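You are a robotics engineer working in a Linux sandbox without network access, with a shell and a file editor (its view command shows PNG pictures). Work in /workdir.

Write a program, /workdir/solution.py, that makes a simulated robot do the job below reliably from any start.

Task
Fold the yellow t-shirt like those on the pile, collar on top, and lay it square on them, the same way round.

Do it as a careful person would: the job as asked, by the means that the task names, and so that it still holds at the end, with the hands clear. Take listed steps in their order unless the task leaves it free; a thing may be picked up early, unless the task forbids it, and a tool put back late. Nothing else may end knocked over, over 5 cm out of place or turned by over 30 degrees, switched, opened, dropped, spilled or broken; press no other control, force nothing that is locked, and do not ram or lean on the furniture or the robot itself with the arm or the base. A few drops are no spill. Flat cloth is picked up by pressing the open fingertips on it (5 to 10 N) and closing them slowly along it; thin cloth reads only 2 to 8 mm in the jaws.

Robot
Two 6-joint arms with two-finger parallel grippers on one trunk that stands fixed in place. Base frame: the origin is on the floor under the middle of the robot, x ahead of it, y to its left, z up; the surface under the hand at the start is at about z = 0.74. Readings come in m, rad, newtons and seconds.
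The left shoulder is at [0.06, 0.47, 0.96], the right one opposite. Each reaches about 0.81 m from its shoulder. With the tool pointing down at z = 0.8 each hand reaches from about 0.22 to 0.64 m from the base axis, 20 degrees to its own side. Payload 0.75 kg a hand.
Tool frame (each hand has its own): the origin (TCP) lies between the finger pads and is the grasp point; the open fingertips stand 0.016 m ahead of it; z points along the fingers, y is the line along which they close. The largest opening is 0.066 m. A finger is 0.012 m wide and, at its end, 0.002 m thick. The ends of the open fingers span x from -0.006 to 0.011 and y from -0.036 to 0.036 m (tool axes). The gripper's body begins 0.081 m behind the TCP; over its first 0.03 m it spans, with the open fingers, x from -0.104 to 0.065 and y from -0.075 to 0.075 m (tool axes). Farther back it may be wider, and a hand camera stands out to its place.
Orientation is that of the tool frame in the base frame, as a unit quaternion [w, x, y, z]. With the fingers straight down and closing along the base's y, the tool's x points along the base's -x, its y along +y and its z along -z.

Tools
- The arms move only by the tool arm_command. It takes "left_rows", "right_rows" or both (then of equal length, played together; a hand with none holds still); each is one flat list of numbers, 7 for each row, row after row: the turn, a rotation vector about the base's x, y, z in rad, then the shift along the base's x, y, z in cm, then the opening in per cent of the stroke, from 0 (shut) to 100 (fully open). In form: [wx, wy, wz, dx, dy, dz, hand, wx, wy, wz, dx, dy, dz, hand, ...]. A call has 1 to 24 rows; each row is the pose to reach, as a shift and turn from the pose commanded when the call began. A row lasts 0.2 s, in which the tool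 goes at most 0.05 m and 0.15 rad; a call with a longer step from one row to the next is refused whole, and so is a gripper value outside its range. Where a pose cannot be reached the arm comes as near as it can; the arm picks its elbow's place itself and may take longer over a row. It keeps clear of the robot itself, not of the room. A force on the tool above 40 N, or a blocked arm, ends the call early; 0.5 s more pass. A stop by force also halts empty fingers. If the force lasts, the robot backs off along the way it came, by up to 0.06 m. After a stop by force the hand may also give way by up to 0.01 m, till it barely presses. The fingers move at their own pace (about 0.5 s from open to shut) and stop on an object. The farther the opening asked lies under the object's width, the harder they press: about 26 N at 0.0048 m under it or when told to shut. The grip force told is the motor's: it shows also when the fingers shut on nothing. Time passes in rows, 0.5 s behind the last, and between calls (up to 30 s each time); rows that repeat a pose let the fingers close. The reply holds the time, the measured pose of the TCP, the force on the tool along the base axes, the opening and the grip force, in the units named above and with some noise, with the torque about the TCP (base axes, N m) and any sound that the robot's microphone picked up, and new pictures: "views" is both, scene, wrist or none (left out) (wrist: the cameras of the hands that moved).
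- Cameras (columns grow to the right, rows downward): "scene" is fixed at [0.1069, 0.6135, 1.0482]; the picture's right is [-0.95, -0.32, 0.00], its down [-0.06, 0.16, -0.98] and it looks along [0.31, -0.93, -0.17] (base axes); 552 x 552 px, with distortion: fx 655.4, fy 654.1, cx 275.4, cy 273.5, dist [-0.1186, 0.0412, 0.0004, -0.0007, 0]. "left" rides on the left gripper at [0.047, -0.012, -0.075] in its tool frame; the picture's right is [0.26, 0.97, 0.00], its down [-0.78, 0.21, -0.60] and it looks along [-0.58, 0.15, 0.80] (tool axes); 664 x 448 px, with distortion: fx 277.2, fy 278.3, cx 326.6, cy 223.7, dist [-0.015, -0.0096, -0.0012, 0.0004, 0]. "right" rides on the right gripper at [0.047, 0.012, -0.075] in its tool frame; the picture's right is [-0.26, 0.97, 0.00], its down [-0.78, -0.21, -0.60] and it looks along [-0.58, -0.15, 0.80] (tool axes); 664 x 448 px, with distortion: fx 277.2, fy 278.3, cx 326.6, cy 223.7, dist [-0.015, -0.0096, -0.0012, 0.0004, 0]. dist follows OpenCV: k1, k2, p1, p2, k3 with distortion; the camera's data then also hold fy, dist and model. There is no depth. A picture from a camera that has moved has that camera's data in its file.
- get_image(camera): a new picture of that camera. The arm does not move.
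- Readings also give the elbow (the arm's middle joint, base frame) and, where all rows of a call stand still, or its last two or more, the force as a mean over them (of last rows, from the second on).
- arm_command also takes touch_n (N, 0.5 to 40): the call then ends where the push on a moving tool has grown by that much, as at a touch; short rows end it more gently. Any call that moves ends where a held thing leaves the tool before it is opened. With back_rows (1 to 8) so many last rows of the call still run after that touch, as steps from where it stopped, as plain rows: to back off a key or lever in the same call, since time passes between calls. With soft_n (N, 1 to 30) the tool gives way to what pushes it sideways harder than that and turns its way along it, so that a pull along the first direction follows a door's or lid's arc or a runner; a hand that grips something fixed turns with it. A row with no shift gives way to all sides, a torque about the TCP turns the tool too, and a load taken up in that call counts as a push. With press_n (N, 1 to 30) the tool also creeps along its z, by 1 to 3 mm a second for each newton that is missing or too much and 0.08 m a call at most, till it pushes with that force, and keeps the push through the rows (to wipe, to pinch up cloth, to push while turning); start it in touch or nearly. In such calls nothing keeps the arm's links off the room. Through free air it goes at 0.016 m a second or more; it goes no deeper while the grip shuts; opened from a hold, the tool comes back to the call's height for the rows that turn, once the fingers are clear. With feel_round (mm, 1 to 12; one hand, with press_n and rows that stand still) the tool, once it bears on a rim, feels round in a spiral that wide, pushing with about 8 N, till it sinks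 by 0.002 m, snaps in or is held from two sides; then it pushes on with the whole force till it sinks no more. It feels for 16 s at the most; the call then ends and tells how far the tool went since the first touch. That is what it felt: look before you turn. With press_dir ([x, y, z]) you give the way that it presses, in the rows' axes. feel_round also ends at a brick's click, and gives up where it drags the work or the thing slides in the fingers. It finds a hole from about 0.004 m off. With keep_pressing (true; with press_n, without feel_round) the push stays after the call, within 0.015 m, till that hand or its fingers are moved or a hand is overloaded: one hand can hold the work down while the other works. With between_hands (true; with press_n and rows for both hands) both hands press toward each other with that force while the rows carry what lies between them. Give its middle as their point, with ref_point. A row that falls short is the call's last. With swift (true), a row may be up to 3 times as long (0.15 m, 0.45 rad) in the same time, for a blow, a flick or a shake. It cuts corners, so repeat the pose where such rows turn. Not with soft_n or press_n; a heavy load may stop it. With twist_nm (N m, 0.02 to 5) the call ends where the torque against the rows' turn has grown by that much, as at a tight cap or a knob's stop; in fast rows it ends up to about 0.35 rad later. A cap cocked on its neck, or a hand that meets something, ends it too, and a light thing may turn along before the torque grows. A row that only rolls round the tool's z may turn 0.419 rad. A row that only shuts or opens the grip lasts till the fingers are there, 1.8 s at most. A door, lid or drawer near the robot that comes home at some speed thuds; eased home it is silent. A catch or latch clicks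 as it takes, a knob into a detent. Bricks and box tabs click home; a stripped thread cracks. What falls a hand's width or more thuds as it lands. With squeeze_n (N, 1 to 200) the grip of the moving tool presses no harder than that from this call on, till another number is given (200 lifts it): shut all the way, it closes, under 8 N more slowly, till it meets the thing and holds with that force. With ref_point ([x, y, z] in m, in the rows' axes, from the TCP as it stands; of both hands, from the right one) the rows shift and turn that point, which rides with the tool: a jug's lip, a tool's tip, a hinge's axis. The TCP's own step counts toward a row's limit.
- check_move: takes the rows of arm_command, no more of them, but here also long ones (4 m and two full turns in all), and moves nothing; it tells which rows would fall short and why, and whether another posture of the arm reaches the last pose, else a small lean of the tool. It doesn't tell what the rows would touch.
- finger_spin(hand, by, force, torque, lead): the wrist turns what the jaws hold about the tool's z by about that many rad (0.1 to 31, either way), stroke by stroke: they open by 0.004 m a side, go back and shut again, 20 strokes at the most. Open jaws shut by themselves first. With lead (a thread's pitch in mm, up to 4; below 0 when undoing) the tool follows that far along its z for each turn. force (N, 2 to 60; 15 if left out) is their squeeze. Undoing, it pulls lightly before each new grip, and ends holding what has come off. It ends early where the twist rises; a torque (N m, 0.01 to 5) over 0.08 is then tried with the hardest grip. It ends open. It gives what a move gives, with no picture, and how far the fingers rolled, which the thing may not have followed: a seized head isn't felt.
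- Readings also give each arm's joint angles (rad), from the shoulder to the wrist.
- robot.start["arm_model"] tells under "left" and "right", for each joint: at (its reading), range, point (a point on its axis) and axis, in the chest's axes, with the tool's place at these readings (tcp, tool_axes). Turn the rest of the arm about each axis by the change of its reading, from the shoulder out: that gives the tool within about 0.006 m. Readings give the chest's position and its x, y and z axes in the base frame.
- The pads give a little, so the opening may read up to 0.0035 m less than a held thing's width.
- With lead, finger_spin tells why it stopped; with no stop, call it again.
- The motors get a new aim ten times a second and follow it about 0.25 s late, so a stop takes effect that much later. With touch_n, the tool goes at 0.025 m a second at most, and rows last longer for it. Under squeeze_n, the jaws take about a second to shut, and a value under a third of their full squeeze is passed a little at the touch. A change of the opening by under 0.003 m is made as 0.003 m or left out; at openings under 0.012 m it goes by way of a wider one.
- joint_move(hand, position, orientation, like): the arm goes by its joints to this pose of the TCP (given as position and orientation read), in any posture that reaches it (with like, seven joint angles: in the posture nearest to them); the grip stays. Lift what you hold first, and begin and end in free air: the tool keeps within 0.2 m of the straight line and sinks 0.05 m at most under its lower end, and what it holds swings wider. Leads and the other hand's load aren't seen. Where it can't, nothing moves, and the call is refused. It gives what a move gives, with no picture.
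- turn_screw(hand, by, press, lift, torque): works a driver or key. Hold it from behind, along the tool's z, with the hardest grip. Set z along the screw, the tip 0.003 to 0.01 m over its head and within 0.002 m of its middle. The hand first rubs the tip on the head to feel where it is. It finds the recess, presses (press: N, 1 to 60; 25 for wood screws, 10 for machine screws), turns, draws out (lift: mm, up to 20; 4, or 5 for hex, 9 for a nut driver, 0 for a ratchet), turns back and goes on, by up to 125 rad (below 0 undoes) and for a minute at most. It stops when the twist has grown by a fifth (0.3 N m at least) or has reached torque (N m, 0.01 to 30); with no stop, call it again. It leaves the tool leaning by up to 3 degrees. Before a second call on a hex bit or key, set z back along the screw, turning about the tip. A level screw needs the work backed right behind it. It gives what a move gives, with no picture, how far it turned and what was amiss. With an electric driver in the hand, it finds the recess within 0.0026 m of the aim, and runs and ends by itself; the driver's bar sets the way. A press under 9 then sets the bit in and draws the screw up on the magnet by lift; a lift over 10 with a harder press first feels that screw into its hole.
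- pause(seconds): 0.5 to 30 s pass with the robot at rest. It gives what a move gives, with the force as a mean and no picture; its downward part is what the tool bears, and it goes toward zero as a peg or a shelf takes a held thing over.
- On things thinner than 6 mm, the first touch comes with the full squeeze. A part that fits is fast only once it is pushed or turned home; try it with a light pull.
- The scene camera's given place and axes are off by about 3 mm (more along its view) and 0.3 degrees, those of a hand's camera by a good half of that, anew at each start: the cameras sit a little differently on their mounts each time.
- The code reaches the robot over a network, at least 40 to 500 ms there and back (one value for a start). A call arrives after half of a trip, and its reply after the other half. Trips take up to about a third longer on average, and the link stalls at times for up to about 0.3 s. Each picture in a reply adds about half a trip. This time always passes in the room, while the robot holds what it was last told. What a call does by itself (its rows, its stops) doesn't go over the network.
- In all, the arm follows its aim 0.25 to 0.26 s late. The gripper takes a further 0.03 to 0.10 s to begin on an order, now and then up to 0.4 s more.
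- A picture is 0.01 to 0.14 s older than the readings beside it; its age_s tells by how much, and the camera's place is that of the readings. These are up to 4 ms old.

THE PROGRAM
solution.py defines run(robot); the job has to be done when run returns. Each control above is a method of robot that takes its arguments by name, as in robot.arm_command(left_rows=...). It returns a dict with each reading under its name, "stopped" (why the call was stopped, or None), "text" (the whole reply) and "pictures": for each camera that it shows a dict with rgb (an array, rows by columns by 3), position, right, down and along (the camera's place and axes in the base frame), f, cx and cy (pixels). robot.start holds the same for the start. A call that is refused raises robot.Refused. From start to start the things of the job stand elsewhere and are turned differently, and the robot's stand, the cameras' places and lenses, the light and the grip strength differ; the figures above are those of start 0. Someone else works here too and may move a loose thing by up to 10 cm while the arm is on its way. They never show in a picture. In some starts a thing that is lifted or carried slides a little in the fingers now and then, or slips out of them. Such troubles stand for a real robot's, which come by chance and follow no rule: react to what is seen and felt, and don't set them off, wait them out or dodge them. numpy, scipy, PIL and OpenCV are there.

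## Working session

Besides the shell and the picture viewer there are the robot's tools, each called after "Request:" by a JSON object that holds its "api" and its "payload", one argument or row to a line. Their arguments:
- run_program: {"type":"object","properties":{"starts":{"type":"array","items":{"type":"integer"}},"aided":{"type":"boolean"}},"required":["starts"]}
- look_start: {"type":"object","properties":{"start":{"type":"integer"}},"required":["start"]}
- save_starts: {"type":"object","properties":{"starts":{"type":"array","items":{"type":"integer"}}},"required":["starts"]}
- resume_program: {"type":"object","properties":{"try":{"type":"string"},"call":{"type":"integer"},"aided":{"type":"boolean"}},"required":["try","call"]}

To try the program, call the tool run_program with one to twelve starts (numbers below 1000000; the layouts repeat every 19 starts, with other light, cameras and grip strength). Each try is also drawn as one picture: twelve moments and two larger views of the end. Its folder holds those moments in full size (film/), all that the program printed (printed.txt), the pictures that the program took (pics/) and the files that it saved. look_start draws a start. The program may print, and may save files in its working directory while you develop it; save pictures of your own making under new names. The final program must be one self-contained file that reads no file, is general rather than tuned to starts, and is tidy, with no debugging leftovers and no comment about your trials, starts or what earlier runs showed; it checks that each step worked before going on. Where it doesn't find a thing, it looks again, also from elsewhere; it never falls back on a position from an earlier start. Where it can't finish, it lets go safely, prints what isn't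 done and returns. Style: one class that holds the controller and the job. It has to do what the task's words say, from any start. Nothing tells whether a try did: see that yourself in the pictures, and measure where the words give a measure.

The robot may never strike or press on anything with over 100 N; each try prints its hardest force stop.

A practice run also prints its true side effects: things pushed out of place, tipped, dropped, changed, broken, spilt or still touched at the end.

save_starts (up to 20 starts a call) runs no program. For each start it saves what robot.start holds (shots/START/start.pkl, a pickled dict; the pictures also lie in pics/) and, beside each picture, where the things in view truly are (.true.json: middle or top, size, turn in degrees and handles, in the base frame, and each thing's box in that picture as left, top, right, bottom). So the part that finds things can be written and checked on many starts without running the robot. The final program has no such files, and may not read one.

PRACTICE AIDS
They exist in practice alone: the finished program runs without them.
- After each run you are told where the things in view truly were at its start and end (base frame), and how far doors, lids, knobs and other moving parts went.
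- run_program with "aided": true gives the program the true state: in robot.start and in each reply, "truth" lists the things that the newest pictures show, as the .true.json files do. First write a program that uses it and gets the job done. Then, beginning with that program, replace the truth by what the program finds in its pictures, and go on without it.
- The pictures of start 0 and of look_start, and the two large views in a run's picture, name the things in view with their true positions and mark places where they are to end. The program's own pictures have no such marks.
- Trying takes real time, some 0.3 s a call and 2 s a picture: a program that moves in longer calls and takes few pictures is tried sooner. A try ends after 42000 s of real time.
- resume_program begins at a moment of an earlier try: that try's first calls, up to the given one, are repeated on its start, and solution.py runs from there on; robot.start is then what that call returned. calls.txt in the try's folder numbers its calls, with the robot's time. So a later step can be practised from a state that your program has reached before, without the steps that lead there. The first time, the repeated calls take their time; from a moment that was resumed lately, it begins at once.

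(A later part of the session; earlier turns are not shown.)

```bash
    def strip_in_place(self):
        return np.all(np.abs(np.r_[to_table(self.frame, (self.folded.length / 2, 0)), self.frame[2]] - [self.COLLAR_X, 0, 0])
                      < [0.02, 0.04, 8])

    def fold_collar(self):
        """Both hands take the shoulders, lift them, which draws the hem outward, and lay them on the hem."""
        if not self.strip_in_place():
            self.achieve(self.draw_strip, self.strip_fault)
        P, angle, points, length = self.P, self.frame[2], self.cloth_points(), self.folded.length
        right, left = self.span(points, 0, length / 2 - 0.035)
        spread, grips, spots = (left - right) / 2 - P["sh_in"], {}, {}

        def turned(hand, slant, aside, ahead):
            outward = angle + SIDE[hand] * slant
            return tilt(ahead, outward) @ tilt(aside, outward - 90 * SIDE[hand]) @ down(outward + 90 * SIDE[hand])

        for hand, side in SIDE.items():
            v = (left + right) / 2 + side * spread
            spots[hand] = np.array([self.span(points, 1, v + 0.008 * side)[1] - P["sh_bite"], v])
            anchor, outward = to_table(self.frame, spots[hand]), angle + side * P["sh_dir"]
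            aside = next((lean for lean in range(28, 38) if self.reaches(
                hand, anchor + 0.02 * heading(outward), 0.02, turned(hand, P["sh_dir"], lean, -5))), 38)
            grips[hand] = self.grip(anchor, outward, turned(hand, P["sh_dir"], aside, -5), P["sh_gap"])
        self.move({hand: [self.pose(hand, to_table(self.frame, spots[hand] + [-0.06, 0.07 * SIDE[hand]]), 0.15, grip.rotation, 66)]
                   for hand, grip in grips.items()})
        self.pinch(grips, 0.01)

        def follow(steps, **options):
            """steps: the middle between the hands, their height, and how they are slanted and leaned."""
            self.carry({hand: [self.pose(hand, to_table(self.frame, (u, v + side * (spread + P["sh_taut"]))), height,
                                         turned(hand, slant, 30, ahead), 0) for u, v, height, slant, ahead in steps]
                        for hand, side in SIDE.items()}, step=0.032, **options)

        start, middle = np.mean(list(spots.values()), axis=0)
        follow([(start - 0.01, middle, 0.05, P["sh_dir"], 0), (start - 0.025, 0, 0.56 * length, 0, 10)], hold=1, views="wrist")
        pieces = self.patches(self.cloth_map([self.take(hand) for hand in HANDS], 0.004)[0])
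        if not pieces:
            raise Trouble("the hem isn't to be seen")
        points = to_frame(self.frame, self.cells(self.filled(pieces[0])))
        hem = np.median([self.span(points, 1, v)[0] for v in np.linspace(-0.05, 0.05, 5)])
        middle = self.span(points, 0, hem + 0.03).mean()
        fold, end = hem + length / 2 - 0.01, hem + P["sh_bite"] + P["sh_over"]
        follow([(fold + (end - fold) * np.sin(part * np.pi / 2), middle * (1 + part) / 2,
                 0.035 * part + 0.41 * length * np.cos(part * np.pi / 2), -P["sh_mirror"] * part, 10)
                for part in np.linspace(0, 1, 6)])
        self.settle({hand: [STAY] for hand in HANDS})
        back, out = 0.015 * heading(P["sh_mirror"])
        sweep = np.array([(0, 0, 0.002, 35), (-0.3 * back, 0.3 * out, 0.004, 45), (-back, out, 0.012, 45),
                          (-back, out + 0.012, 0.04, 45), (0.04, 0.1, 0.1, 60)])
        self.let_go({hand: sweep * [1, side, 1, 1] for hand, side in SIDE.items()})

    def collar_fault(self):
        """Looks whether the strip has become a packet; its frame then points to the collar."""
        views = self.survey(packet=True)
        self.measure_folded()
        share = self.folded.length / self.shape[self.NECK, 0]
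        if share > 0.85:
            self.strip_fault()
            return "the shoulders won't fold down"
        if abs(share - 0.5) > 0.12 or abs(self.folded.width - self.pile.width) > 0.07:
            raise Trouble("the shirt has folded up askew")
        self.frame = self.frame + [0, 0, 180]
        self.find_pile(views)
        return None

    def stage(self):
        """The place beside the pile from which the packet is lifted."""
        x, y = to_table(self.pile.frame, (0, (self.pile.width + self.folded.width) / 2 + 0.07))
        return np.array([max(x, self.PACKET_X), y + 0.3 * max(self.PACKET_X - x, 0)])

    def turn_packet(self):
        """Turns the packet the pile's way round, well clear of the pile, and slides it beside it."""
        by = wrap(self.pile.frame[2] - self.frame[2] + 50) - 50
        by += np.clip(by / 5, -5, 5)
        pivot = np.array([0.41, max(-0.06, self.pile.frame[1] + 0.3)])
        turning = [(pivot, by * part / 6) for part in (1, 3, 5)] if abs(by) > 30 else []
        start, self.frame = self.frame[:2], np.r_[self.stage(), self.pile.frame[2]]
        self.shove([(start, 0), *turning, (self.frame[:2], by)], -by / 2, 0.011)
        self.cloth = self.filled(to_table(self.frame, self.folded.outline))

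    def packet_fault(self):
        """Looks whether the packet lies beside the pile, and the same way round."""
        views = self.survey(packet=True)
        self.measure_folded()
        self.find_pile(views)
        own, model = self.pattern(views[1], self.frame, 0.02), self.pattern(self.pile.view, self.pile.frame, self.pile.height)
        if np.corrcoef(own[::-1], model)[0, 1] > np.corrcoef(own, model)[0, 1] + 0.4:
            self.frame = self.frame + [0, 0, 180]
        if np.linalg.norm(self.frame[:2] - self.stage()) > 0.04 or abs(wrap(self.frame[2] - self.pile.frame[2])) > 10:
            return "the packet won't turn the pile's way round"
        return None

    def lay_on_pile(self):
        """Takes both halves of the packet at the middle of its right side, and draws it up onto the pile.

        The hand stays high till the trailing edge is on top, so that the pile isn't dragged along."""
        hand, pile, angle, P = "right", self.pile, self.frame[2], self.P
        anchor = to_table(self.frame, (P["edge_u"], self.span(self.cloth_points(), 0, P["edge_u"])[0] + P["edge_bite"]))
        self.move({hand: [self.pose(hand, anchor, 0.16, down(angle), 100)]})
        self.pinch({hand: self.grip(anchor, angle - 90, tilt(10, angle + 90) @ self.level(hand, anchor, angle), 100,
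                                    roll=P["edge_roll"], spare=0.005, least=0.005)}, 0.03)
        u, v = to_frame(pile.frame, self.tips(hand))
        trail, left, top, high = self.folded.width - P["held"], self.folded.width / 2, pile.height + P["drag_end"], P["high"]

        def behind(height):
            return left - np.sqrt(trail ** 2 - (height - top) ** 2) + P["slack"] * (height - top) / (high - top)

        way = [(u, v - 0.015, 0.05), ((u + P["edge_u"]) / 2, v - 0.045, 0.75 * high), (P["edge_u"], left + 0.02, high)]
        way += [(P["edge_u"], behind(height), height) for height in np.linspace(high, top, 3)]
        self.carry({hand: [self.pose(hand, to_table(pile.frame, (u, v)), height, down(pile.frame[2]), 0) for u, v, height in way]},
                   step=0.025)
        self.settle({hand: [STAY]})
        self.frame = pile.frame
        self.let_go({hand: [(0, 0, 0.001, 35), (0, -0.005, 0.002, 45), (0, -0.015, 0.008, 45), (0, -0.015, 0.04, 45),
                            (0, 0, 0.14, 100)]})

    def laying_fault(self):
        view = self.look("pile")[1]
        beside = self.cloth_map([view], 0.011)[0] & self.cloth & ~self.widened(self.pile.area, 0.04)
        if beside.sum() > 0.5 * self.cloth.sum():
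            self.frame = self.folded.frame
            self.packet_fault()
            return "the packet won't come up onto the pile"
        self.fit = self.place_on_pile(view)
        return None

    def square_up(self):
        self.wary = False
        for attempt in range(self.TRIES):
            (u, v, by), misfit = self.fit
            if misfit > 0.015:
                raise Trouble("the shirt has come apart on the pile")
            if max(abs(u), abs(v)) < 0.008 and abs(by) < 4 and not (self.P["force_square"] and attempt == 0):
                return
            if attempt == 1: return
            shift = -np.array([u, v])
            start = to_table(self.pile.frame, -shift)
            end = to_table(self.pile.frame, shift * 0.004 / max(np.linalg.norm(shift), 0.004))
            self.shove([(start, 0), (end, -by - np.clip(by, -2, 2))], self.pile.frame[2] + by, self.pile.height + 0.018)
            self.fit = self.place_on_pile(self.look("pile")[1])

    def run(self):
        steps = [("finding the shirt and the pile", self.find_shirt_and_pile),
                 ("drawing the shirt into reach", lambda: self.achieve(self.slide_flat_shirt, self.flat_shirt_fault)),
                 ("folding in the sides", self.fold_sides),
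                 ("folding the collar end over", lambda: self.achieve(self.fold_collar, self.collar_fault)),
                 ("turning it the pile's way round", lambda: self.achieve(self.turn_packet, self.packet_fault)),
                 ("laying it on the pile", lambda: self.achieve(self.lay_on_pile, self.laying_fault)),
                 ("squaring it on the pile", self.square_up)]
        for number, (_, step) in enumerate(steps):
            try:
                step()
            except (Trouble, self.robot.Refused) as trouble:
                print(f"Not done, because {trouble}: {', '.join(name for name, _ in steps[number:])}.")
                with suppress(Trouble, self.robot.Refused):
                    self.withdraw()
                return
        print("The shirt lies folded on the pile.")


def run(robot):
    ShirtFolder(robot).run()
'''
s=s.replace('import re\n','import re\nfrom contextlib import suppress\n')
s=s.replace('''    OFFSETS = ((0, 0)''','''    TRIES = 3
    OFFSETS = ((0, 0)''')
open('dev/core.py','w').write(s)
E
cat > dev/wrap.py <<'E'


# ---------------------------------------------------------------- development wrapper
import pickle, traceback, time, sys
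KEYS={0: (0.107, 0.614), 1: (0.326, 0.615), 2: (-0.348, 0.745), 3: (-0.11, -0.5), 4: (0.443, 0.549), 5: (0.638, 0.561), 6: (0.454, 0.603), 7: (0.632, 0.513), 8: (-0.036, 0.477), 9: (0.522, 0.59), 10: (-0.146, 0.452), 11: (-0.134, -0.488), 12: (0.57, 0.553), 13: (0.16, 0.6), 14: (0.444, 0.567), 15: (0.404, 0.638), 16: (0.534, 0.583), 17: (-0.15, -0.505), 18: (-0.066, 0.49)}
def caller(n=2): return sys._getframe(n).f_code.co_name
class Dev(ShirtFolder):
    def __init__(s, robot, key=None):
        super().__init__(robot); s.log=[('start',robot.start,{})]; s.tr=open('trace.txt','w'); s.nt=open('notes.txt','w'); s.count={}; s.t0=time.time()
        p=robot.start['pictures']['scene']['position'][:2]
        s.key=min(KEYS,key=lambda k:np.linalg.norm(np.array(KEYS[k])-p))
        s.P={**getattr(s,'P',{}),**OVER.get('all',{}),**OVER.get(s.key,{})}
        for k,v in s.P.items():
            if k.isupper(): setattr(s,k,v)
    def state(s):
        small=lambda o: None if o is None else {k:v for k,v in vars(o).items() if k not in('area','view')}
        return dict(errors=dict(s.errors),table=s.table,frame=s.frame,shape=s.shape,aim=dict(s.aim),sent=dict(s.sent),pile=small(s.pile),folded=small(s.folded))
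    def send(s, batch, options):
        try: return super().send(batch, options)
        finally:
            r=s.reading; t=f"t={r['time']} real={time.time()-s.t0:.0f} rows={len(next(iter(batch.values())))} {options} stop={r.get('stopped')}"
            for h in batch:
                p,R=s.true_pose(h); t+=f"\n   {h[0]} tip={(p+s.TIP*R[:,2]-s.table*UP).round(3)} aim-p={((s.aim[h][0]-p)*1000).round(0)} dR={np.degrees(turn_between(R,s.aim[h][1])).round(0)} F={r[h+'_contact_force']} w={r[h+'_grip_width']}"
            odd=[l for l in r.get('text','').split('\n') if not l.startswith(('left_','right_','chest','time','left joints','right joints','truth'))]
            s.tr.write(t+(f"\n   TEXT {str(odd)[:300]}" if odd else '')+'\n'); s.tr.flush()
            rep=dict(r)
            if 'views' not in options: rep['pictures']={}
            rep.pop('arm_model',None); s.log.append(('call',rep,s.state()))
    def note(s, tag, *what, pic=True):
        s.count[tag]=s.count.get(tag,0)+1; tag+=str(s.count[tag]) if s.count[tag]>1 or tag in('pinch','side','lay','sq') else ''
        fmt=lambda w: w if isinstance(w,str) else str(np.round(np.array(w,float),4 if tag.startswith(('pinch','lay','hung','laid')) else 3).tolist()).replace(' ','')
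        line=f"{tag} t={s.reading['time']:.0f} "+' '.join(map(fmt,what)); s.nt.write(line+'\n'); s.nt.flush(); s.tr.write('== '+line+'\n')
        rep=dict(s.reading); rep.pop('arm_model',None); last=[x[1]['pictures'] for x in s.log if x[1].get('pictures') and x[0]=='call'][-1:]
        rep['pictures']=dict(last[0]) if last else {}
        if pic: g=s.robot.get_image(camera='scene'); rep['pictures'].update(g['pictures']); rep['scene_truth']=g.get('truth')
        s.log.append((tag,rep,s.state()))
    def widths(s,hands): return [s.reading[h+'_grip_width'] for h in hands]
    def size(s): return [*s.frame,s.folded.length,s.folded.width]
    def find_shirt_and_pile(s): super().find_shirt_and_pile(); p=s.pile; s.note('cal',[s.table,*s.frame],'pile',[*p.frame,p.length,p.width,p.height],pic=False)
    def flat_shirt_fault(s): r=super().flat_shirt_fault(); s.note('slid',s.frame,str(r),pic=False); return r
    def side_fault(s,near):
        r=super().side_fault(near); pts=s.cloth_points(); s.note('side',s.frame,[np.diff(s.span(pts,0,u))[0] for u in(.04,.13,.22,.31,.39)],str(r)); return r
    def strip_fault(s): r=super().strip_fault(); s.note('back',s.size(),str(r),pic=False); return r
    def collar_fault(s): r=super().collar_fault(); s.note('packet',s.size(),str(r)); return r
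    def packet_fault(s): r=super().packet_fault(); s.note('spun',s.size(),s.pile.frame,str(r)); return r
    def place_on_pile(s,view): r=super().place_on_pile(view); s.note('sq',r[0],r[1]); return r
    def withdraw(s): s.note('withdraw',caller(),repr(sys.exc_info()[1])); return super().withdraw()
    def press(s,paths,force,**o):
        super().press(paths,force,**o)
        if caller()=='pinch' and 'hold' in o: s.note('pinch',s.widths(paths),pic=False)
    def carry(s,paths,**o):
        if caller()=='lay_on_pile' and s.P.get('split'):
            w=paths['right']
            for part in (w[:3],w[3:4],w[4:]): super().carry({'right':part},views='wrist',**o); s.note('lay',s.widths(paths))
            return
        super().carry(paths,**o)
        if caller()=='follow': s.note('hung' if 'views' in o else 'laid',s.widths(paths),pic=False)
        if caller()=='lay_on_pile': s.note('lay',s.widths(paths),pic=False)
def run(robot):
    d=Dev(robot)
    try: d.run(); d.note('end')
    except Exception: print(traceback.format_exc()[-200:]); d.nt.write(traceback.format_exc())
    finally: pickle.dump(d.log,open('log.pkl','wb')); d.nt.close(); d.tr.close()
E
python3 - <<'E'
s=open('/workdir/dev/mock2.py').read()
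a=s.index('class D(ShirtFolder):')
s=s[:a]+'''import os; os.makedirs('/tmp/mk%d'%os.getpid(),exist_ok=True); os.chdir('/tmp/mk%d'%os.getpid())
ns={}; exec(open('/workdir/solution.py').read(),ns)
class D(ns['Dev']):
    def shape_as(s,f): s.robot.poly=to_table(s.W,f(s.outline(SHAPE)))
    def slide_flat_shirt(s): super().slide_flat_shirt(); s.W=s.FLAT_PLACE-[.002,.005,0]; s.shape_as(lambda o:o)
    def fold_side(s,near,lines):
        super().fold_side(near,lines); s.W=s.W-[.004,.005,0]; s.shape_as(lambda o:np.c_[o[:,0],np.clip(o[:,1],-.088,.088 if near=='left' else 1)])
    def shove(s,way,*a):
        super().shove(way,*a); r=s.robot; r.poly=to_table(np.r_[way[-1][0],way[-1][1]*.97],r.poly-way[0][0])
    def carry(s,paths,**o):
        r=s.robot; who=sys._getframe(1).f_code.co_name
        if who=='follow' and 'views' in o: r.poly=r.poly+[.09,0]
        ShirtFolder.carry(s,paths,**o)
        if who=='follow' and 'views' not in o: r.poly=np.c_[np.minimum(r.poly[:,0],r.poly[:,0].min()+.215),r.poly[:,1]]
        if who=='lay_on_pile': r.poly=to_table(r.pile+[.005,-.014,5],to_frame(s.folded.frame,r.poly)); r.z=.79
if __name__=='__main__':
    cv2.setNumThreads(1)
    for k in sys.argv[1:]:
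        m=Mock(int(k)); t=time.process_time(); d=D(m); d.run(); d.nt.close(); print(open('notes.txt').read(),end=''); print('start',k,'time %.1f cpu %.0f'%(m.t,time.process_time()-t))
'''
s=s.replace("if s.poly is not None: draw(s.poly,.742,(200,150,40))","draw(s.poly,getattr(s,'z',.742),(200,150,40))").replace("max(r[6]*.00066,.002)","max(r[6]*.00066,.006)")
open('/workdir/dev/mock2.py','w').write(s)
E
cat > dev/mock.sh <<'E'
#!/bin/bash
cd /workdir; export OMP_NUM_THREADS=1; n=$(( ($#+1)/2 )); F=${F:-"^pinch\|^lay\|^side\|^slid\|^end\|^packet\|^cal\|^hung\|^laid\|^back\|^spun\|^sq"}
python3 dev/mock2.py "${@:1:$n}" 2>&1 | grep -v "$F" > /tmp/a.txt & python3 dev/mock2.py "${@:$((n+1))}" 2>&1 | grep -v "$F" > /tmp/b.txt; wait; cat /tmp/a.txt /tmp/b.txt | cut -c1-170 | head -${MAXL:-40}
E
dev/build.sh "{}"; F=xxx MAXL=70 dev/mock.sh 13 8
```

```text
built
Traceback (most recent call last):
  File "/workdir/dev/mock2.py", line 69, in <module>
    m=Mock(int(k)); t=time.process_time(); d=D(m); d.run(); d.nt.close(); print(open('notes.txt').read(),end=''); print('start',k,'time %.1f cpu %.0f'%(m.t,time.process_t
                                                   ~~~~~^^
  File "<string>", line 966, in run
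  File "<string>", line 792, in fold_sides
  File "<string>", line 677, in achieve
  File "<string>", line 792, in <lambda>
  File "<string>", line 1018, in side_fault
  File "<string>", line 1011, in note
  File "/workdir/dev/mock2.py", line 50, in get_image
    out={k:v for k,v in s.start.items() if k=='time'}; out.update(time=s.t,pictures={camera:s.render(camera)}); return out
                                                                                            ~~~~~~~~^^^^^^^^
  File "/workdir/dev/mock2.py", line 20, in render
    c=dict(s.start['pictures'][h]); p,R=s.st[h][:2]; pos=p+R@s.mount[h][0]; ax=s.mount[h][1]@R.T
                                        ~~~~^^^
KeyError: 'scene'
Traceback (most recent call last):
  File "/workdir/dev/mock2.py", line 69, in <module>
    m=Mock(int(k)); t=time.process_time(); d=D(m); d.run(); d.nt.close(); print(open('notes.txt').read(),end=''); print('start',k,'time %.1f cpu %.0f'%(m.t,time.process_t
                                                   ~~~~~^^
  File "<string>", line 966, in run
  File "<string>", line 792, in fold_sides
  File "<string>", line 677, in achieve
  File "<string>", line 792, in <lambda>
  File "<string>", line 1018, in side_fault
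  File "<string>", line 1011, in note
  File "/workdir/dev/mock2.py", line 50, in get_image
    out={k:v for k,v in s.start.items() if k=='time'}; out.update(time=s.t,pictures={camera:s.render(camera)}); return out
                                                                                            ~~~~~~~~^^^^^^^^
  File "/workdir/dev/mock2.py", line 20, in render
    c=dict(s.start['pictures'][h]); p,R=s.st[h][:2]; pos=p+R@s.mount[h][0]; ax=s.mount[h][1]@R.T
                                        ~~~~^^^
KeyError: 'scene'
```

```bash
cd /workdir; ls; ls dev; ls runs | tail -20; wc -l dev/core.py; cat dev/build.sh; cat dev/mock.sh
```

```text
__pycache__
dev
pics
runs
shots
solution.py
start0
base.py
build.sh
cal.pkl
cal.py
cal2.py
cal3.pkl
cal3.py
cal4.pkl
cal4.py
cal_view.py
cmp.py
core.py
core_013.py
core_014.py
core_015.py
core_016.py
e1.py
e2.py
e3.py
e4.py
e5.py
e6.py
e7.py
e8.py
fingers.py
kin.py
lib.py
m_left.png
m_right.png
m_scene.png
mock.py
mock.sh
mock2.py
mont.py
o.png
o1.py
s.png
s1.png
s2.png
s3.png
seg1.py
sheet.py
stack.py
t1.py
t2.py
t3.py
t4.py
t5.py
t6.py
t7.py
t8.py
t9.py
viewsearch.py
vs2.py
vs3.py
wrap.py
015_start14
015_start15
015_start16
015_start4
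015_start5
015_start6
015_start7
015_start9
016_start0
016_start1
016_start12
016_start13
016_start14
016_start15
016_start16
016_start4
016_start5
016_start6
016_start7
016_start9
976 dev/core.py
#!/bin/bash
# usage: build.sh "python dict of overrides"
cd /workdir; cat dev/core.py dev/wrap.py > solution.py; echo "OVER=${1:-{\}}" >> solution.py; python3 -m py_compile solution.py && echo built
#!/bin/bash
cd /workdir; export OMP_NUM_THREADS=1; n=$(( ($#+1)/2 )); F=${F:-"^pinch\|^lay\|^side\|^slid\|^end\|^packet\|^cal\|^hung\|^laid\|^back\|^spun\|^sq"}
python3 dev/mock2.py "${@:1:$n}" 2>&1 | grep -v "$F" > /tmp/a.txt & python3 dev/mock2.py "${@:$((n+1))}" 2>&1 | grep -v "$F" > /tmp/b.txt; wait; cat /tmp/a.txt /tmp/b.txt | cut -c1-170 | head -${MAXL:-40}
```

```bash
cd /workdir; cat dev/core.py | sed -n 1,520p
```

```text
"""Folds the T-shirt that lies face down on the table and lays it on the pile of folded ones.

The hand cameras are first calibrated on the outline of the flat shirt. Both hands then fold in
the two sides and fold the shoulders down onto the hem, which brings the collar on top. The right
hand turns the packet the pile's way round, lifts it by its side and lays it on the pile.
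"""
import re
from contextlib import suppress
from types import SimpleNamespace

import cv2
import numpy as np

HANDS = ("left", "right")
SIDE = {"left": 1, "right": -1}
OTHER = {"left": "right", "right": "left"}
UP = np.array([0.0, 0.0, 1.0])
STAY = (None, None, None)


def turn(vector):
    """Rotation matrix of a rotation vector."""
    return cv2.Rodrigues(np.asarray(vector, float))[0]


def turn_between(start, end):
    """Rotation vector that takes one orientation to another."""
    return cv2.Rodrigues(end @ start.T)[0].ravel()


def heading(degrees):
    """Unit vector in the table's plane."""
    return np.array([np.cos(np.radians(degrees)), np.sin(np.radians(degrees))])


def bearing(vector):
    return np.degrees(np.arctan2(vector[1], vector[0]))


def wrap(degrees, period=360):
    return (degrees + period / 2) % period - period / 2


def tilt(lean, toward):
    """Rotation that leans downward fingers by so many degrees toward a bearing."""
    x, y = heading(toward)
    return turn(np.radians(lean) * np.array([y, -x, 0.0]))


def down(yaw):
    """Fingers straight down; at yaw 0 they close along y, at 90 along x."""
    return turn(np.radians(yaw) * UP) @ np.diag([-1.0, 1.0, -1.0])


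def to_table(frame, points):
    """From a frame (x, y, bearing), with u along and v to the left, to the base frame."""
    c, s = heading(frame[2])
    return np.asarray(points, float) @ np.array([[c, s], [-s, c]]) + frame[:2]


def to_frame(frame, points):
    c, s = heading(frame[2])
    return (np.asarray(points, float) - frame[:2]) @ np.array([[c, -s], [s, c]])


def hull(points):
    return cv2.convexHull(points.astype(np.float32))[:, 0]


def extents(points, bearings):
    """How far the points reach toward each bearing."""
    return (points @ heading(bearings)).max(0)


class Trouble(Exception):
    """A step has gone wrong."""


class ShirtFolder:
    # The robot, in m.
    WRIST = 0.2             # from the wrist to the TCP
    REACH = 0.58            # from the shoulder to the wrist, with the elbow still bent
    TIP = 0.016             # from the TCP to the fingertips
    STROKE = 0.066
    FINGER = np.array([[x, y, z] for z, xs, ys in ((0.018, (-0.006, 0.013), (-0.003, 0.004)),
                                                   (-0.04, (-0.016, 0.024), (-0.002, 0.032)),
                                                   (-0.07, (-0.020, 0.028), (-0.002, 0.038)))
                       for x in xs for y in ys])
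    # Poses from which the open fingers hide little: x, y, z, yaw, lean and its bearing.
    VIEWS = {"table": {"left": (0.259, 0.238, 1.2, -10, 41, -131), "right": (0.267, -0.3, 1.151, 11, 45, 130)},
             "near": {"left": (0.27, 0.2, 0.87, -40, 0, 0), "right": (0.27, -0.22, 0.87, 40, 0, 0)},
             "pile": {"left": (0.38, 0.2, 1.22, -12, 58, -117), "right": (0.36, -0.357, 1.23, -69, 52, 98)}}
    # The map of the table: its corner and cell size in m, and its cells along x and y.
    MAP_CORNER, CELL, MAP_SHAPE = np.array([0.1, -0.75]), 0.001, (750, 1200)
    # Half a T-shirt of length 1, as a first guess: hem, armpit, cuff, cuff, shoulder, neck, nape.
    T_SHIRT = np.array([[0.0, 0.37], [0.6, 0.37], [0.56, 0.47], [0.77, 0.56], [0.88, 0.4], [1.0, 0.12], [0.97, 0.05]])
    HEM, ARMPIT, CUFF_LOW, CUFF_HIGH, SHOULDER, NECK, NAPE = range(7)
    TRIES = 3
    OFFSETS = ((0, 0), (-0.04, -0.04), (-0.04, 0.04))
    # Where things are to lie so that the hands reach them clear of the robot's body, in m.
    FLAT_PLACE = np.array([0.276, 0.0, 0.0])
    COLLAR_X = 0.635
    PACKET_X = 0.31
    P = dict(lines=(0.008, 0.008), corner_u=0.023, corner_v=0.018, corner_gap=54, corner_turn=82, corner_over=0.001,
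             sh_in=0.02, sh_bite=0.023, sh_gap=62, sh_dir=30, sh_mirror=15, sh_taut=0.006, sh_over=-0.005,
             edge_bite=0.046, edge_roll=12, edge_u=-0.003, high=0.125, slack=0.022, held=0.028, drag_end=0.025, force_square=True)

    def __init__(self, robot):
        self.robot = robot
        self.reading = dict(robot.start)
        self.table = 0.74
        self.arms = {hand: self.read_model(hand) for hand in HANDS}
        self.errors = {hand: np.zeros(12) for hand in HANDS}
        self.sent, self.aim = {}, {}
        for hand in HANDS:
            self.resync(hand)
            self.aim[hand] = (*self.sent[hand], 100.0)
        self.shape = self.frame = self.cloth = self.yellow = None
        self.pile = self.folded = self.fit = None
        self.wary = True

    # ------------------------------------------------------------------ kinematics

    def read_model(self, hand):
        model = self.reading["arm_model"][hand]
        chest, axes = np.array(self.reading["chest position"]), np.array(self.reading["chest axes"])
        used = np.linalg.norm(model["axis"], axis=1) > 0.5
        spin = np.array(model["axis"])[used] @ axes
        return SimpleNamespace(used=used, at=np.array(model["at"])[used], range=np.array(model["range"])[used],
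                               points=np.array(model["point"])[used] @ axes + chest,
                               axes=spin / np.linalg.norm(spin, axis=1, keepdims=True),
                               tcp=np.array(model["tcp"]) @ axes + chest,
                               tool=axes.T @ np.array(model["tool_axes"]).T)

    def joints(self, hand):
        return np.array(self.reading[hand + "_joint angles"])[self.arms[hand].used]

    def forward(self, hand, joints):
        """The TCP, the tool's axes and the Jacobian at these joint angles."""
        arm = self.arms[hand]
        rotation, shift, points, axes = np.eye(3), np.zeros(3), [], []
        for point, axis, angle in zip(arm.points, arm.axes, joints - arm.at):
            points.append(rotation @ point + shift)
            axes.append(rotation @ axis)
            step = turn(axis * angle)
            shift = shift + rotation @ (point - step @ point)
            rotation = rotation @ step
        tcp = rotation @ arm.tcp + shift
        return tcp, rotation @ arm.tool, np.hstack([np.cross(axes, tcp - points), self.WRIST * np.array(axes)]).T

    def inverse(self, hand, position, rotation, joints):
        """The joint angles for a pose, from nearby ones."""
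        for _ in range(8):
            tcp, tool, jacobian = self.forward(hand, joints)
            miss = np.r_[position - tcp, self.WRIST * turn_between(tool, rotation)]
            if np.linalg.norm(miss) < 0.001:
                break
            step = np.linalg.solve(jacobian.T @ jacobian + 4e-4 * np.eye(6), jacobian.T @ miss)
            joints = np.clip(joints + step, *self.arms[hand].range.T)
        return joints

    def tool_error(self, hand, joints, errors):
        """How the tool is shifted and turned by errors of the joints and of the arm's place."""
        tcp, tool, _ = self.forward(hand, joints)
        true_tcp, true_tool, _ = self.forward(hand, joints + errors[:6])
        return true_tcp - tcp + errors[6:9], true_tool @ tool.T

    def read_pose(self, hand):
        w, *vector = self.reading[hand + "_orientation"]
        size = np.linalg.norm(vector)
        return np.array(self.reading[hand + "_position"]), turn(np.array(vector) * 2 * np.arctan2(size, w) / size)

    def true_pose(self, hand):
        position, rotation = self.read_pose(hand)
        shift, twist = self.tool_error(hand, self.joints(hand), self.errors[hand])
        return position + shift, twist @ rotation

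    def reaches(self, hand, place, height, rotation):
        wrist = self.above(place, height, rotation) - self.WRIST * rotation[:, 2]
        return np.linalg.norm(wrist - self.arms[hand].points[1]) < self.REACH

    def pose(self, hand, place, height, rotation, opening):
        """A waypoint for the fingertips, the tool leaned away from the shoulder as far as the reach needs."""
        outward = bearing(place - self.arms[hand].points[1][:2])
        for lean in range(60):
            leaned = tilt(lean, outward) @ rotation
            if self.reaches(hand, place, height, leaned):
                return self.above(place, height, leaned), leaned, opening
        raise Trouble(f"the {hand} hand can't reach {np.round(place, 2)}")

    def level(self, hand, place, yaw):
        """An orientation that reaches a place on the table with both fingertips at one height."""
        for lean in sorted(range(-45, 46), key=abs):
            if self.reaches(hand, place, 0.02, tilt(lean, yaw) @ down(yaw)):
                return tilt(lean, yaw) @ down(yaw)
        raise Trouble(f"the {hand} hand can't reach the cloth at {np.round(place, 2)}")

    def above(self, place, height, rotation):
        """The TCP's position when the fingertips stand so high over a place on the table."""
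        return np.r_[place, self.table + height] - self.TIP * rotation[:, 2]

    # ------------------------------------------------------------------ motion

    def resync(self, hand):
        self.sent[hand] = self.read_pose(hand)

    def move(self, paths, step=0.045, rows=1, hold=0, **options):
        """Takes the hands together through waypoints (position, orientation, opening; None keeps it)."""
        ways = {hand: [] for hand in paths}
        for waypoints in zip(*paths.values()):
            starts = [self.aim[hand] for hand in paths]
            ends = [[old if new is None else new for old, new in zip(*pair)] for pair in zip(starts, waypoints)]
            count = max(rows, *(int(np.ceil(max(np.linalg.norm(end[0] - start[0]) / step,
                                                np.linalg.norm(turn_between(start[1], end[1])) / 0.135)))
                                for start, end in zip(starts, ends)))
            for hand, start, end in zip(paths, starts, ends):
                for part in np.linspace(0, 1, count + 1)[1:]:
                    ways[hand].append((start[0] + part * (end[0] - start[0]),
                                       turn(part * turn_between(start[1], end[1])) @ start[1],
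                                       start[2] + part * (end[2] - start[2])))
                self.aim[hand] = tuple(end)
        ways = {hand: way + way[-1:] * hold for hand, way in ways.items()}
        while all(ways.values()):
            batch = {hand: self.commands(hand, way[:24]) for hand, way in ways.items()}
            last = len(next(iter(ways.values()))) <= 24
            self.aim.update({hand: way[:24][-1] for hand, way in ways.items()})
            short = self.send(batch, {k: v for k, v in options.items() if k != "views" or last})
            ways = {hand: way[short or 24:] for hand, way in ways.items()}

    def commands(self, hand, way):
        """The poses to command so that the tool truly takes this way, in steps the arm accepts."""
        joints, (last_position, last_rotation), result = self.joints(hand), self.sent[hand], []
        for position, rotation, opening in way:
            joints = self.inverse(hand, position, rotation, joints)
            shift, twist = self.tool_error(hand, joints, -self.errors[hand])
            change, swing = position + shift - last_position, turn_between(last_rotation, twist @ rotation)
            last_position = last_position + change * min(1, 0.049 / max(np.linalg.norm(change), 1e-9))
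            last_rotation = turn(swing * min(1, 0.148 / max(np.linalg.norm(swing), 1e-9))) @ last_rotation
            result.append((last_position, last_rotation, opening))
        return result

    def send(self, batch, options):
        rows = {hand + "_rows": [float(number) for position, rotation, opening in way for number in
                                 (*turn_between(self.sent[hand][1], rotation), *(100 * (position - self.sent[hand][0])),
                                  np.clip(opening, 0, 100))]
                for hand, way in batch.items()}
        reply = self.robot.arm_command(**rows, **options)
        self.reading.update(reply)
        short = re.search(r"out of reach.*?row (\d+)", reply["text"])
        for hand, way in batch.items():
            self.sent[hand] = way[-1][:2]
            if reply["stopped"] or short:
                self.resync(hand)
                self.aim[hand] = (*self.true_pose(hand), way[int(short[1]) - 1 if short else -1][2])
            elif "press_n" in options:
                sunk = (self.read_pose(hand)[0][2] - 0.005 - self.sent[hand][0][2]) * UP
                self.sent[hand] = (self.sent[hand][0] + sunk, self.sent[hand][1])
                self.aim[hand] = (self.aim[hand][0] + sunk, *self.aim[hand][1:])
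        if reply["stopped"]:
            raise Trouble(f"a move was cut short: {reply['stopped']}")
        return int(short[1]) if short else 0

    def tips(self, hand):
        """The place on the table under the fingertips."""
        position, rotation = self.true_pose(hand)
        return (position + self.TIP * rotation[:, 2])[:2]

    def settle(self, paths, **options):
        """Like move, but first takes up what the soft joints have left the tools short of."""
        for hand in paths:
            self.resync(hand)
        self.move(paths, **options)

    def view_pose(self, name, hand, offset=(0, 0)):
        x, y, z, yaw, lean, toward = self.VIEWS[name][hand]
        return np.array([x + offset[0], y + offset[1], z]), tilt(lean, toward) @ down(yaw), 100

    # ------------------------------------------------------------------ seeing

    def take(self, hand):
        """The hand's newest picture, with where it shows yellow and where the fingers leave it free."""
        picture = self.reading["pictures"][hand]
        lens = np.array([[picture["f"], 0, picture["cx"]], [0, picture["fy"], picture["cy"]], [0, 0, 1]])
        rgb = cv2.undistort(picture["rgb"], lens, np.array(picture["dist"], float)).astype(np.float32)
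        _, green, blue = cv2.split(cv2.GaussianBlur(rgb, (0, 0), 0.8))
        view = SimpleNamespace(hand=hand, joints=self.joints(hand), lens=lens, grey=green,
                               position=np.array(picture["position"]),
                               axes=np.array([picture[axis] for axis in ("right", "down", "along")]),
                               yellow=np.clip((green - blue) / np.minimum(green + blue + 10, 280) / 0.44, 0, 1) * (green > 18))
        view.tcp, view.tool = self.read_pose(hand)
        view.free = np.zeros(green.shape, np.uint8)
        view.free[6:-6, 6:-6] = 1
        for side in (1, -1):
            finger = (self.FINGER + [0, self.reading[hand + "_grip_width"] / 2, 0]) * [1, side, 1]
            seen = (finger @ view.tool.T + view.tcp - view.position) @ view.axes.T
            pixels = seen[:, :2] / np.maximum(seen[:, 2:], 0.003) * lens.diagonal()[:2] + lens[:2, 2]
            cv2.fillConvexPoly(view.free, cv2.convexHull(pixels.astype(np.int32)), 0)
        return view

    def look(self, name, offset=(0, 0)):
        self.move({hand: [self.view_pose(name, hand, offset)] for hand in HANDS}, hold=2, views="wrist")
        return [self.take(hand) for hand in HANDS]

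    def camera(self, view, errors=None):
        """Where the camera truly stood, and its axes as rows."""
        errors = self.errors[view.hand] if errors is None else errors
        shift, twist = self.tool_error(view.hand, view.joints, errors)
        return view.tcp + shift + twist @ (view.position - view.tcp + view.tool @ errors[9:]), view.axes @ twist.T

    def from_above(self, view, image, height):
        """A picture redrawn on the map of the table as if all in it lay at this height."""
        position, axes = self.camera(view)
        corner = np.r_[self.MAP_CORNER, self.table + height] - position
        warp = view.lens @ axes @ np.array([[0, self.CELL, corner[0]], [self.CELL, 0, corner[1]], [0, 0, corner[2]]])
        flat = cv2.warpPerspective(image.astype(np.float32), warp, self.MAP_SHAPE[::-1],
                                   flags=cv2.INTER_LINEAR | cv2.WARP_INVERSE_MAP)
        rows, columns = np.ogrid[:self.MAP_SHAPE[0], :self.MAP_SHAPE[1]]
        return flat * (warp[2, 0] * columns + warp[2, 1] * rows + warp[2, 2] > 0.02)

    def cloth_map(self, views, height):
        """The cells that all the views that see them show yellow, and the cells that are seen at all."""
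        cloth, seen = np.ones(self.MAP_SHAPE, bool), np.zeros(self.MAP_SHAPE, bool)
        for view in views:
            free = self.from_above(view, view.free, height) > 0.99
            cloth &= (self.from_above(view, view.yellow, height) > 0.5) | ~free
            seen |= free
        return cloth & seen, seen

    def patches(self, cloth):
        """The outlines of the larger pieces in a map, in m, the largest first."""
        cloth = cv2.morphologyEx(cloth.astype(np.uint8), cv2.MORPH_OPEN, np.ones((9, 9), np.uint8))
        outlines = cv2.findContours(cloth, cv2.RETR_EXTERNAL, cv2.CHAIN_APPROX_NONE)[0]
        return [outline[:, 0, ::-1] * self.CELL + self.MAP_CORNER
                for outline in sorted(outlines, key=cv2.contourArea, reverse=True)
                if cv2.contourArea(outline) * self.CELL ** 2 > 0.008]

    def filled(self, outline):
        area = np.zeros(self.MAP_SHAPE, np.uint8)
        cv2.fillPoly(area, [np.round((outline - self.MAP_CORNER) / self.CELL).astype(np.int32)[:, ::-1]], 1)
        return area > 0

    def edge_rays(self, view):
        """Rays, in the camera's axes, to points on the rim of the yellow and to points just outside them."""
        outlines = cv2.findContours((view.yellow > 0.5).astype(np.uint8), cv2.RETR_EXTERNAL, cv2.CHAIN_APPROX_NONE)[0]
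        pixels = np.vstack([np.zeros((0, 2), int)] + [o[::6, 0] for o in outlines if cv2.contourArea(o) > 600])
        pixels = pixels[view.free[pixels[:, 1], pixels[:, 0]] > 0]
        at = (pixels[:, 1], pixels[:, 0])
        inward = np.c_[np.gradient(view.yellow, axis=1)[at], np.gradient(view.yellow, axis=0)[at]]
        steepness = np.linalg.norm(inward, axis=1, keepdims=True) + 1e-6
        pixels = pixels + inward / steepness * np.clip((0.5 - view.yellow[at][:, None]) / steepness, -1, 1)
        return [np.c_[some, np.ones(len(some))] @ np.linalg.inv(view.lens).T
                for some in (pixels, pixels - inward / steepness)]

    @staticmethod
    def outline(shape):
        return np.vstack([shape, shape[::-1] * [1, -1]])

    def off_outline(self, camera, rays, table, frame, shape):
        """How far, in pixels, each ray meets the table from the shirt's outline, and where in its frame."""
        position, axes = camera
        rays = rays @ axes
        slope = np.maximum(-rays[:, 2], 0.05)
        depth = (position[2] - table) / slope
        points = to_frame(frame, position[:2] + depth[:, None] * rays[:, :2])
        corners = self.outline(shape)
        edges = np.roll(corners, -1, 0) - corners
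        offsets = points[:, None] - corners
        offsets -= np.clip((offsets * edges).sum(2) / (edges ** 2).sum(1), 0, 1)[..., None] * edges
        nearest = (offsets ** 2).sum(2).argmin(1)
        offsets, edges = offsets[np.arange(len(points)), nearest], edges[nearest]
        outside = np.sign(edges[:, 0] * offsets[:, 1] - edges[:, 1] * offsets[:, 0])
        return outside * np.linalg.norm(offsets, axis=1) / depth * 277 * slope / np.linalg.norm(rays, axis=1), points

    @staticmethod
    def robust_fit(misses, usable, prior, size, scales):
        """Gauss-Newton on unknowns of about unit size; misses well beyond the shrinking scale have no pull."""
        values = np.zeros(size)
        for scale in scales:
            now = misses(values)
            weights = np.r_[usable(values) / (1 + (now / scale) ** 2) / max(scale / 2, 1.5), np.ones(len(prior(values)))]
            now = np.r_[now, prior(values)]
            slopes = np.array([np.r_[misses(values + step), prior(values + step)] - now
                               for step in 1e-4 * np.eye(size)]).T / 1e-4
            values = values - np.linalg.lstsq(slopes * weights[:, None], now * weights, rcond=None)[0]
        return values

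    def rough_frame(self, views, shape=None):
        """Lays a T-shirt over the largest yellow piece. Gives its frame, its shape and how well it covers."""
        pieces = self.patches(self.cloth_map(views, 0.002)[0])
        if not pieces:
            return None, shape, 0.0
        cloth = self.filled(pieces[0])
        middle = np.argwhere(cloth).mean(0) * self.CELL + self.MAP_CORNER
        if shape is None:
            unit = cv2.contourArea(self.outline(self.T_SHIRT).astype(np.float32))
            shape = self.T_SHIRT * np.sqrt(cloth.sum() / unit) * self.CELL
        moments = cv2.moments(self.outline(shape).astype(np.float32))
        frames = [np.r_[middle - heading(angle) * moments["m10"] / moments["m00"], angle] for angle in range(-180, 180, 6)]
        covers = [(area & cloth).sum() / (area | cloth).sum()
                  for area in (self.filled(to_table(frame, self.outline(shape))) for frame in frames)]
        return frames[int(np.argmax(covers))], shape, max(covers)

    def calibrate(self, views, frame, shape):
        """Finds the arms' errors, the table's height and the shirt's outline on which all the views agree."""
        rays = [self.edge_rays(view) for view in views]
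        arm = [0.04, 0.02, 0.02, 0.08, 0.04, 0.05] + [0.006] * 3 + [0.002] * 3
        spread = np.r_[arm, arm, 0.004, 0.1, 0.1, 20, 0.3, 0, np.full(13, 0.01), np.full(3 * len(views), 0.004)]
        guess = np.r_[np.zeros(24), self.table, frame, 1, np.zeros(14 + 3 * len(views))]
        working = [(hand, self.inverse(hand, np.array([x, y * SIDE[hand], 0.85]), down(0), self.arms[hand].at))
                   for hand in HANDS for x, y in ((0.3, 0.05), (0.5, 0.2), (0.3, 0.35))]

        def unpack(values):
            values = guess + values * spread
            return (dict(zip(HANDS, values[:24].reshape(2, 12))), values[24], values[25:28],
                    shape * values[28] + values[29:43].reshape(-1, 2), values[43:].reshape(-1, 3))

        def misses(values, outside=0):
            errors, *layout, play = unpack(values)
            cameras = [self.camera(view, errors[view.hand]) for view in views]
            return np.concatenate([self.off_outline((position, axes @ turn(slack)), some[outside], *layout)[0]
                                   for (position, axes), slack, some in zip(cameras, play, rays)])

        def usable(values):
            return misses(values, 1) - misses(values) > 0.4

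        def prior(values):
            """The errors turn the tools by degrees, but shift them by millimetres only."""
            errors = unpack(values)[0]
            return np.r_[values, np.ravel([self.tool_error(hand, q, errors[hand])[0] for hand, q in working]) / 0.005]

        values = self.robust_fit(misses, usable, prior, len(guess), (30, 25, 20, 15, 10, 8, 6, 4, 3, 2, 2))
        self.errors, self.table, self.frame, self.shape, _ = unpack(values)
        off = np.abs(misses(values))[usable(values)]
        return np.sum(off < 2) / max(np.sum(off < 15), 1)

    def fit_frame(self, views, frame, side=0):
        """Fits the flat outline, or only one side of it, to the views. Gives the frame and the share that fits."""
        sights = [(self.camera(view), self.edge_rays(view)) for view in views]
        spread = np.array([0.03, 0.03, 5])

        def found(values, outside=0):
            each = [self.off_outline(camera, rays[outside], self.table, frame + values * spread, self.shape)
                    for camera, rays in sights]
            return [np.concatenate(part) for part in zip(*each)]

        def usable(values):
            off, points = found(values)
            return (found(values, 1)[0] - off > 0.4) & (points[:, 1] * side >= -0.03)

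        values = self.robust_fit(lambda v: found(v)[0], usable, lambda v: v, 3, (15, 10, 8, 6, 4, 3, 2, 2))
        off = np.abs(found(values)[0])[usable(values)]
        return frame + values * spread, np.sum(off < 2.5) / max(np.sum(off < 15), 30)

    def cells(self, area):
        return np.argwhere(area) * self.CELL + self.MAP_CORNER

    def cloth_points(self):
        return to_frame(self.frame, self.cells(self.cloth))

    def survey(self, packet=False):
        """Looks at the shirt from above and keeps the map of where it lies; a packet's print counts as cloth."""
        for offset in self.OFFSETS:
            views = self.look("pile" if packet else "table", offset)
            self.yellow = self.cloth_map(views, 0.011 if packet else 0.004)[0]
            pieces = [self.filled(hull(outline) if packet else outline) for outline in self.patches(self.yellow)]
            shares = [(piece & self.cloth).sum() for piece in pieces]
            if any(shares):
                self.cloth = pieces[int(np.argmax(shares))]
                return views
        raise Trouble("the shirt isn't to be seen on the table")

    @staticmethod
    def span(points, axis, at):
        """The ends of a cut through the points where one coordinate has this value."""
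        cut = points[np.abs(points[:, axis] - at) < 0.008, 1 - axis]
        if len(cut) < 50:
            raise Trouble("the shirt hasn't the shape that it should have by now")
        return np.percentile(cut, [0.2, 99.8])

    def measure(self, area, roughly):
        """An oblong area's frame, in its middle and with about this bearing, and its size."""
        cells = self.cells(area)
        middle, _, angle = cv2.minAreaRect(cells.astype(np.float32) * 1000)
        frame = np.r_[np.array(middle) / 1000, roughly + wrap(angle - roughly, 90)]
        points = to_frame(frame, cells)
        stations = np.linspace(-0.33, 0.28, 7) * np.ptp(points[:, 0])
        sides = np.array([self.span(points, 0, u) for u in stations])
        slope, offset = np.polyfit(stations, sides.mean(1), 1)
        ends = np.median([self.span(points, 1, offset + v) for v in np.linspace(-0.04, 0.04, 5)], axis=0)
        frame = np.r_[to_table(frame, [ends.mean(), offset]), wrap(frame[2] + np.degrees(np.arctan(slope)))]
        return SimpleNamespace(frame=frame, length=ends[1] - ends[0], width=np.median(sides[:, 1] - sides[:, 0]),
                               outline=to_frame(frame, hull(cells)), area=area)

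    def still_there(self, view, height):
        """Whether the cloth round the fingers lies as the last survey saw it."""
        cloth, seen = self.cloth_map([view], height)
        near = self.filled(view.tcp[:2] + 0.1 * heading(np.arange(0, 360, 15)).T) & seen & ~self.widened(self.pile.area, 0.05)
        wrong = (cloth & ~self.widened(self.yellow, 0.02)) | (~cloth & ~self.widened(~self.yellow, 0.02))
        return (wrong & near).sum() * self.CELL ** 2 < 0.0008

    def widened(self, area, margin):
        return cv2.distanceTransform((~area).astype(np.uint8), cv2.DIST_L2, 3) * self.CELL <= margin

    def pile_area(self, view, height):
        """Where the view shows the whole of a second piece of cloth, with any print on it."""
        cloth, seen = self.cloth_map([view], height)
        for outline in self.patches(cloth & ~self.widened(self.cloth, 0.01)):
            area = self.filled(hull(outline))
            if 0.02 < area.sum() * self.CELL ** 2 < 0.1 and seen[self.widened(area, 0.004)].all():
                return area
        return None

    def pile_height(self, views, area):
        """The height at which the views show the same pattern on the pile's top."""
        top = ~self.widened(~area, 0.015)
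        heights, likeness = np.arange(0.008, 0.12, 0.003), []
        for height in heights:
            common = top & np.all([self.from_above(view, view.free, height) > 0.99 for view in views], axis=0)
            greys = [cv2.GaussianBlur(self.from_above(view, view.grey, height), (0, 0), 2)[common] for view in views]
            likeness.append(np.corrcoef(greys)[0, 1] if common.sum() > top.sum() / 3 else 0)
```

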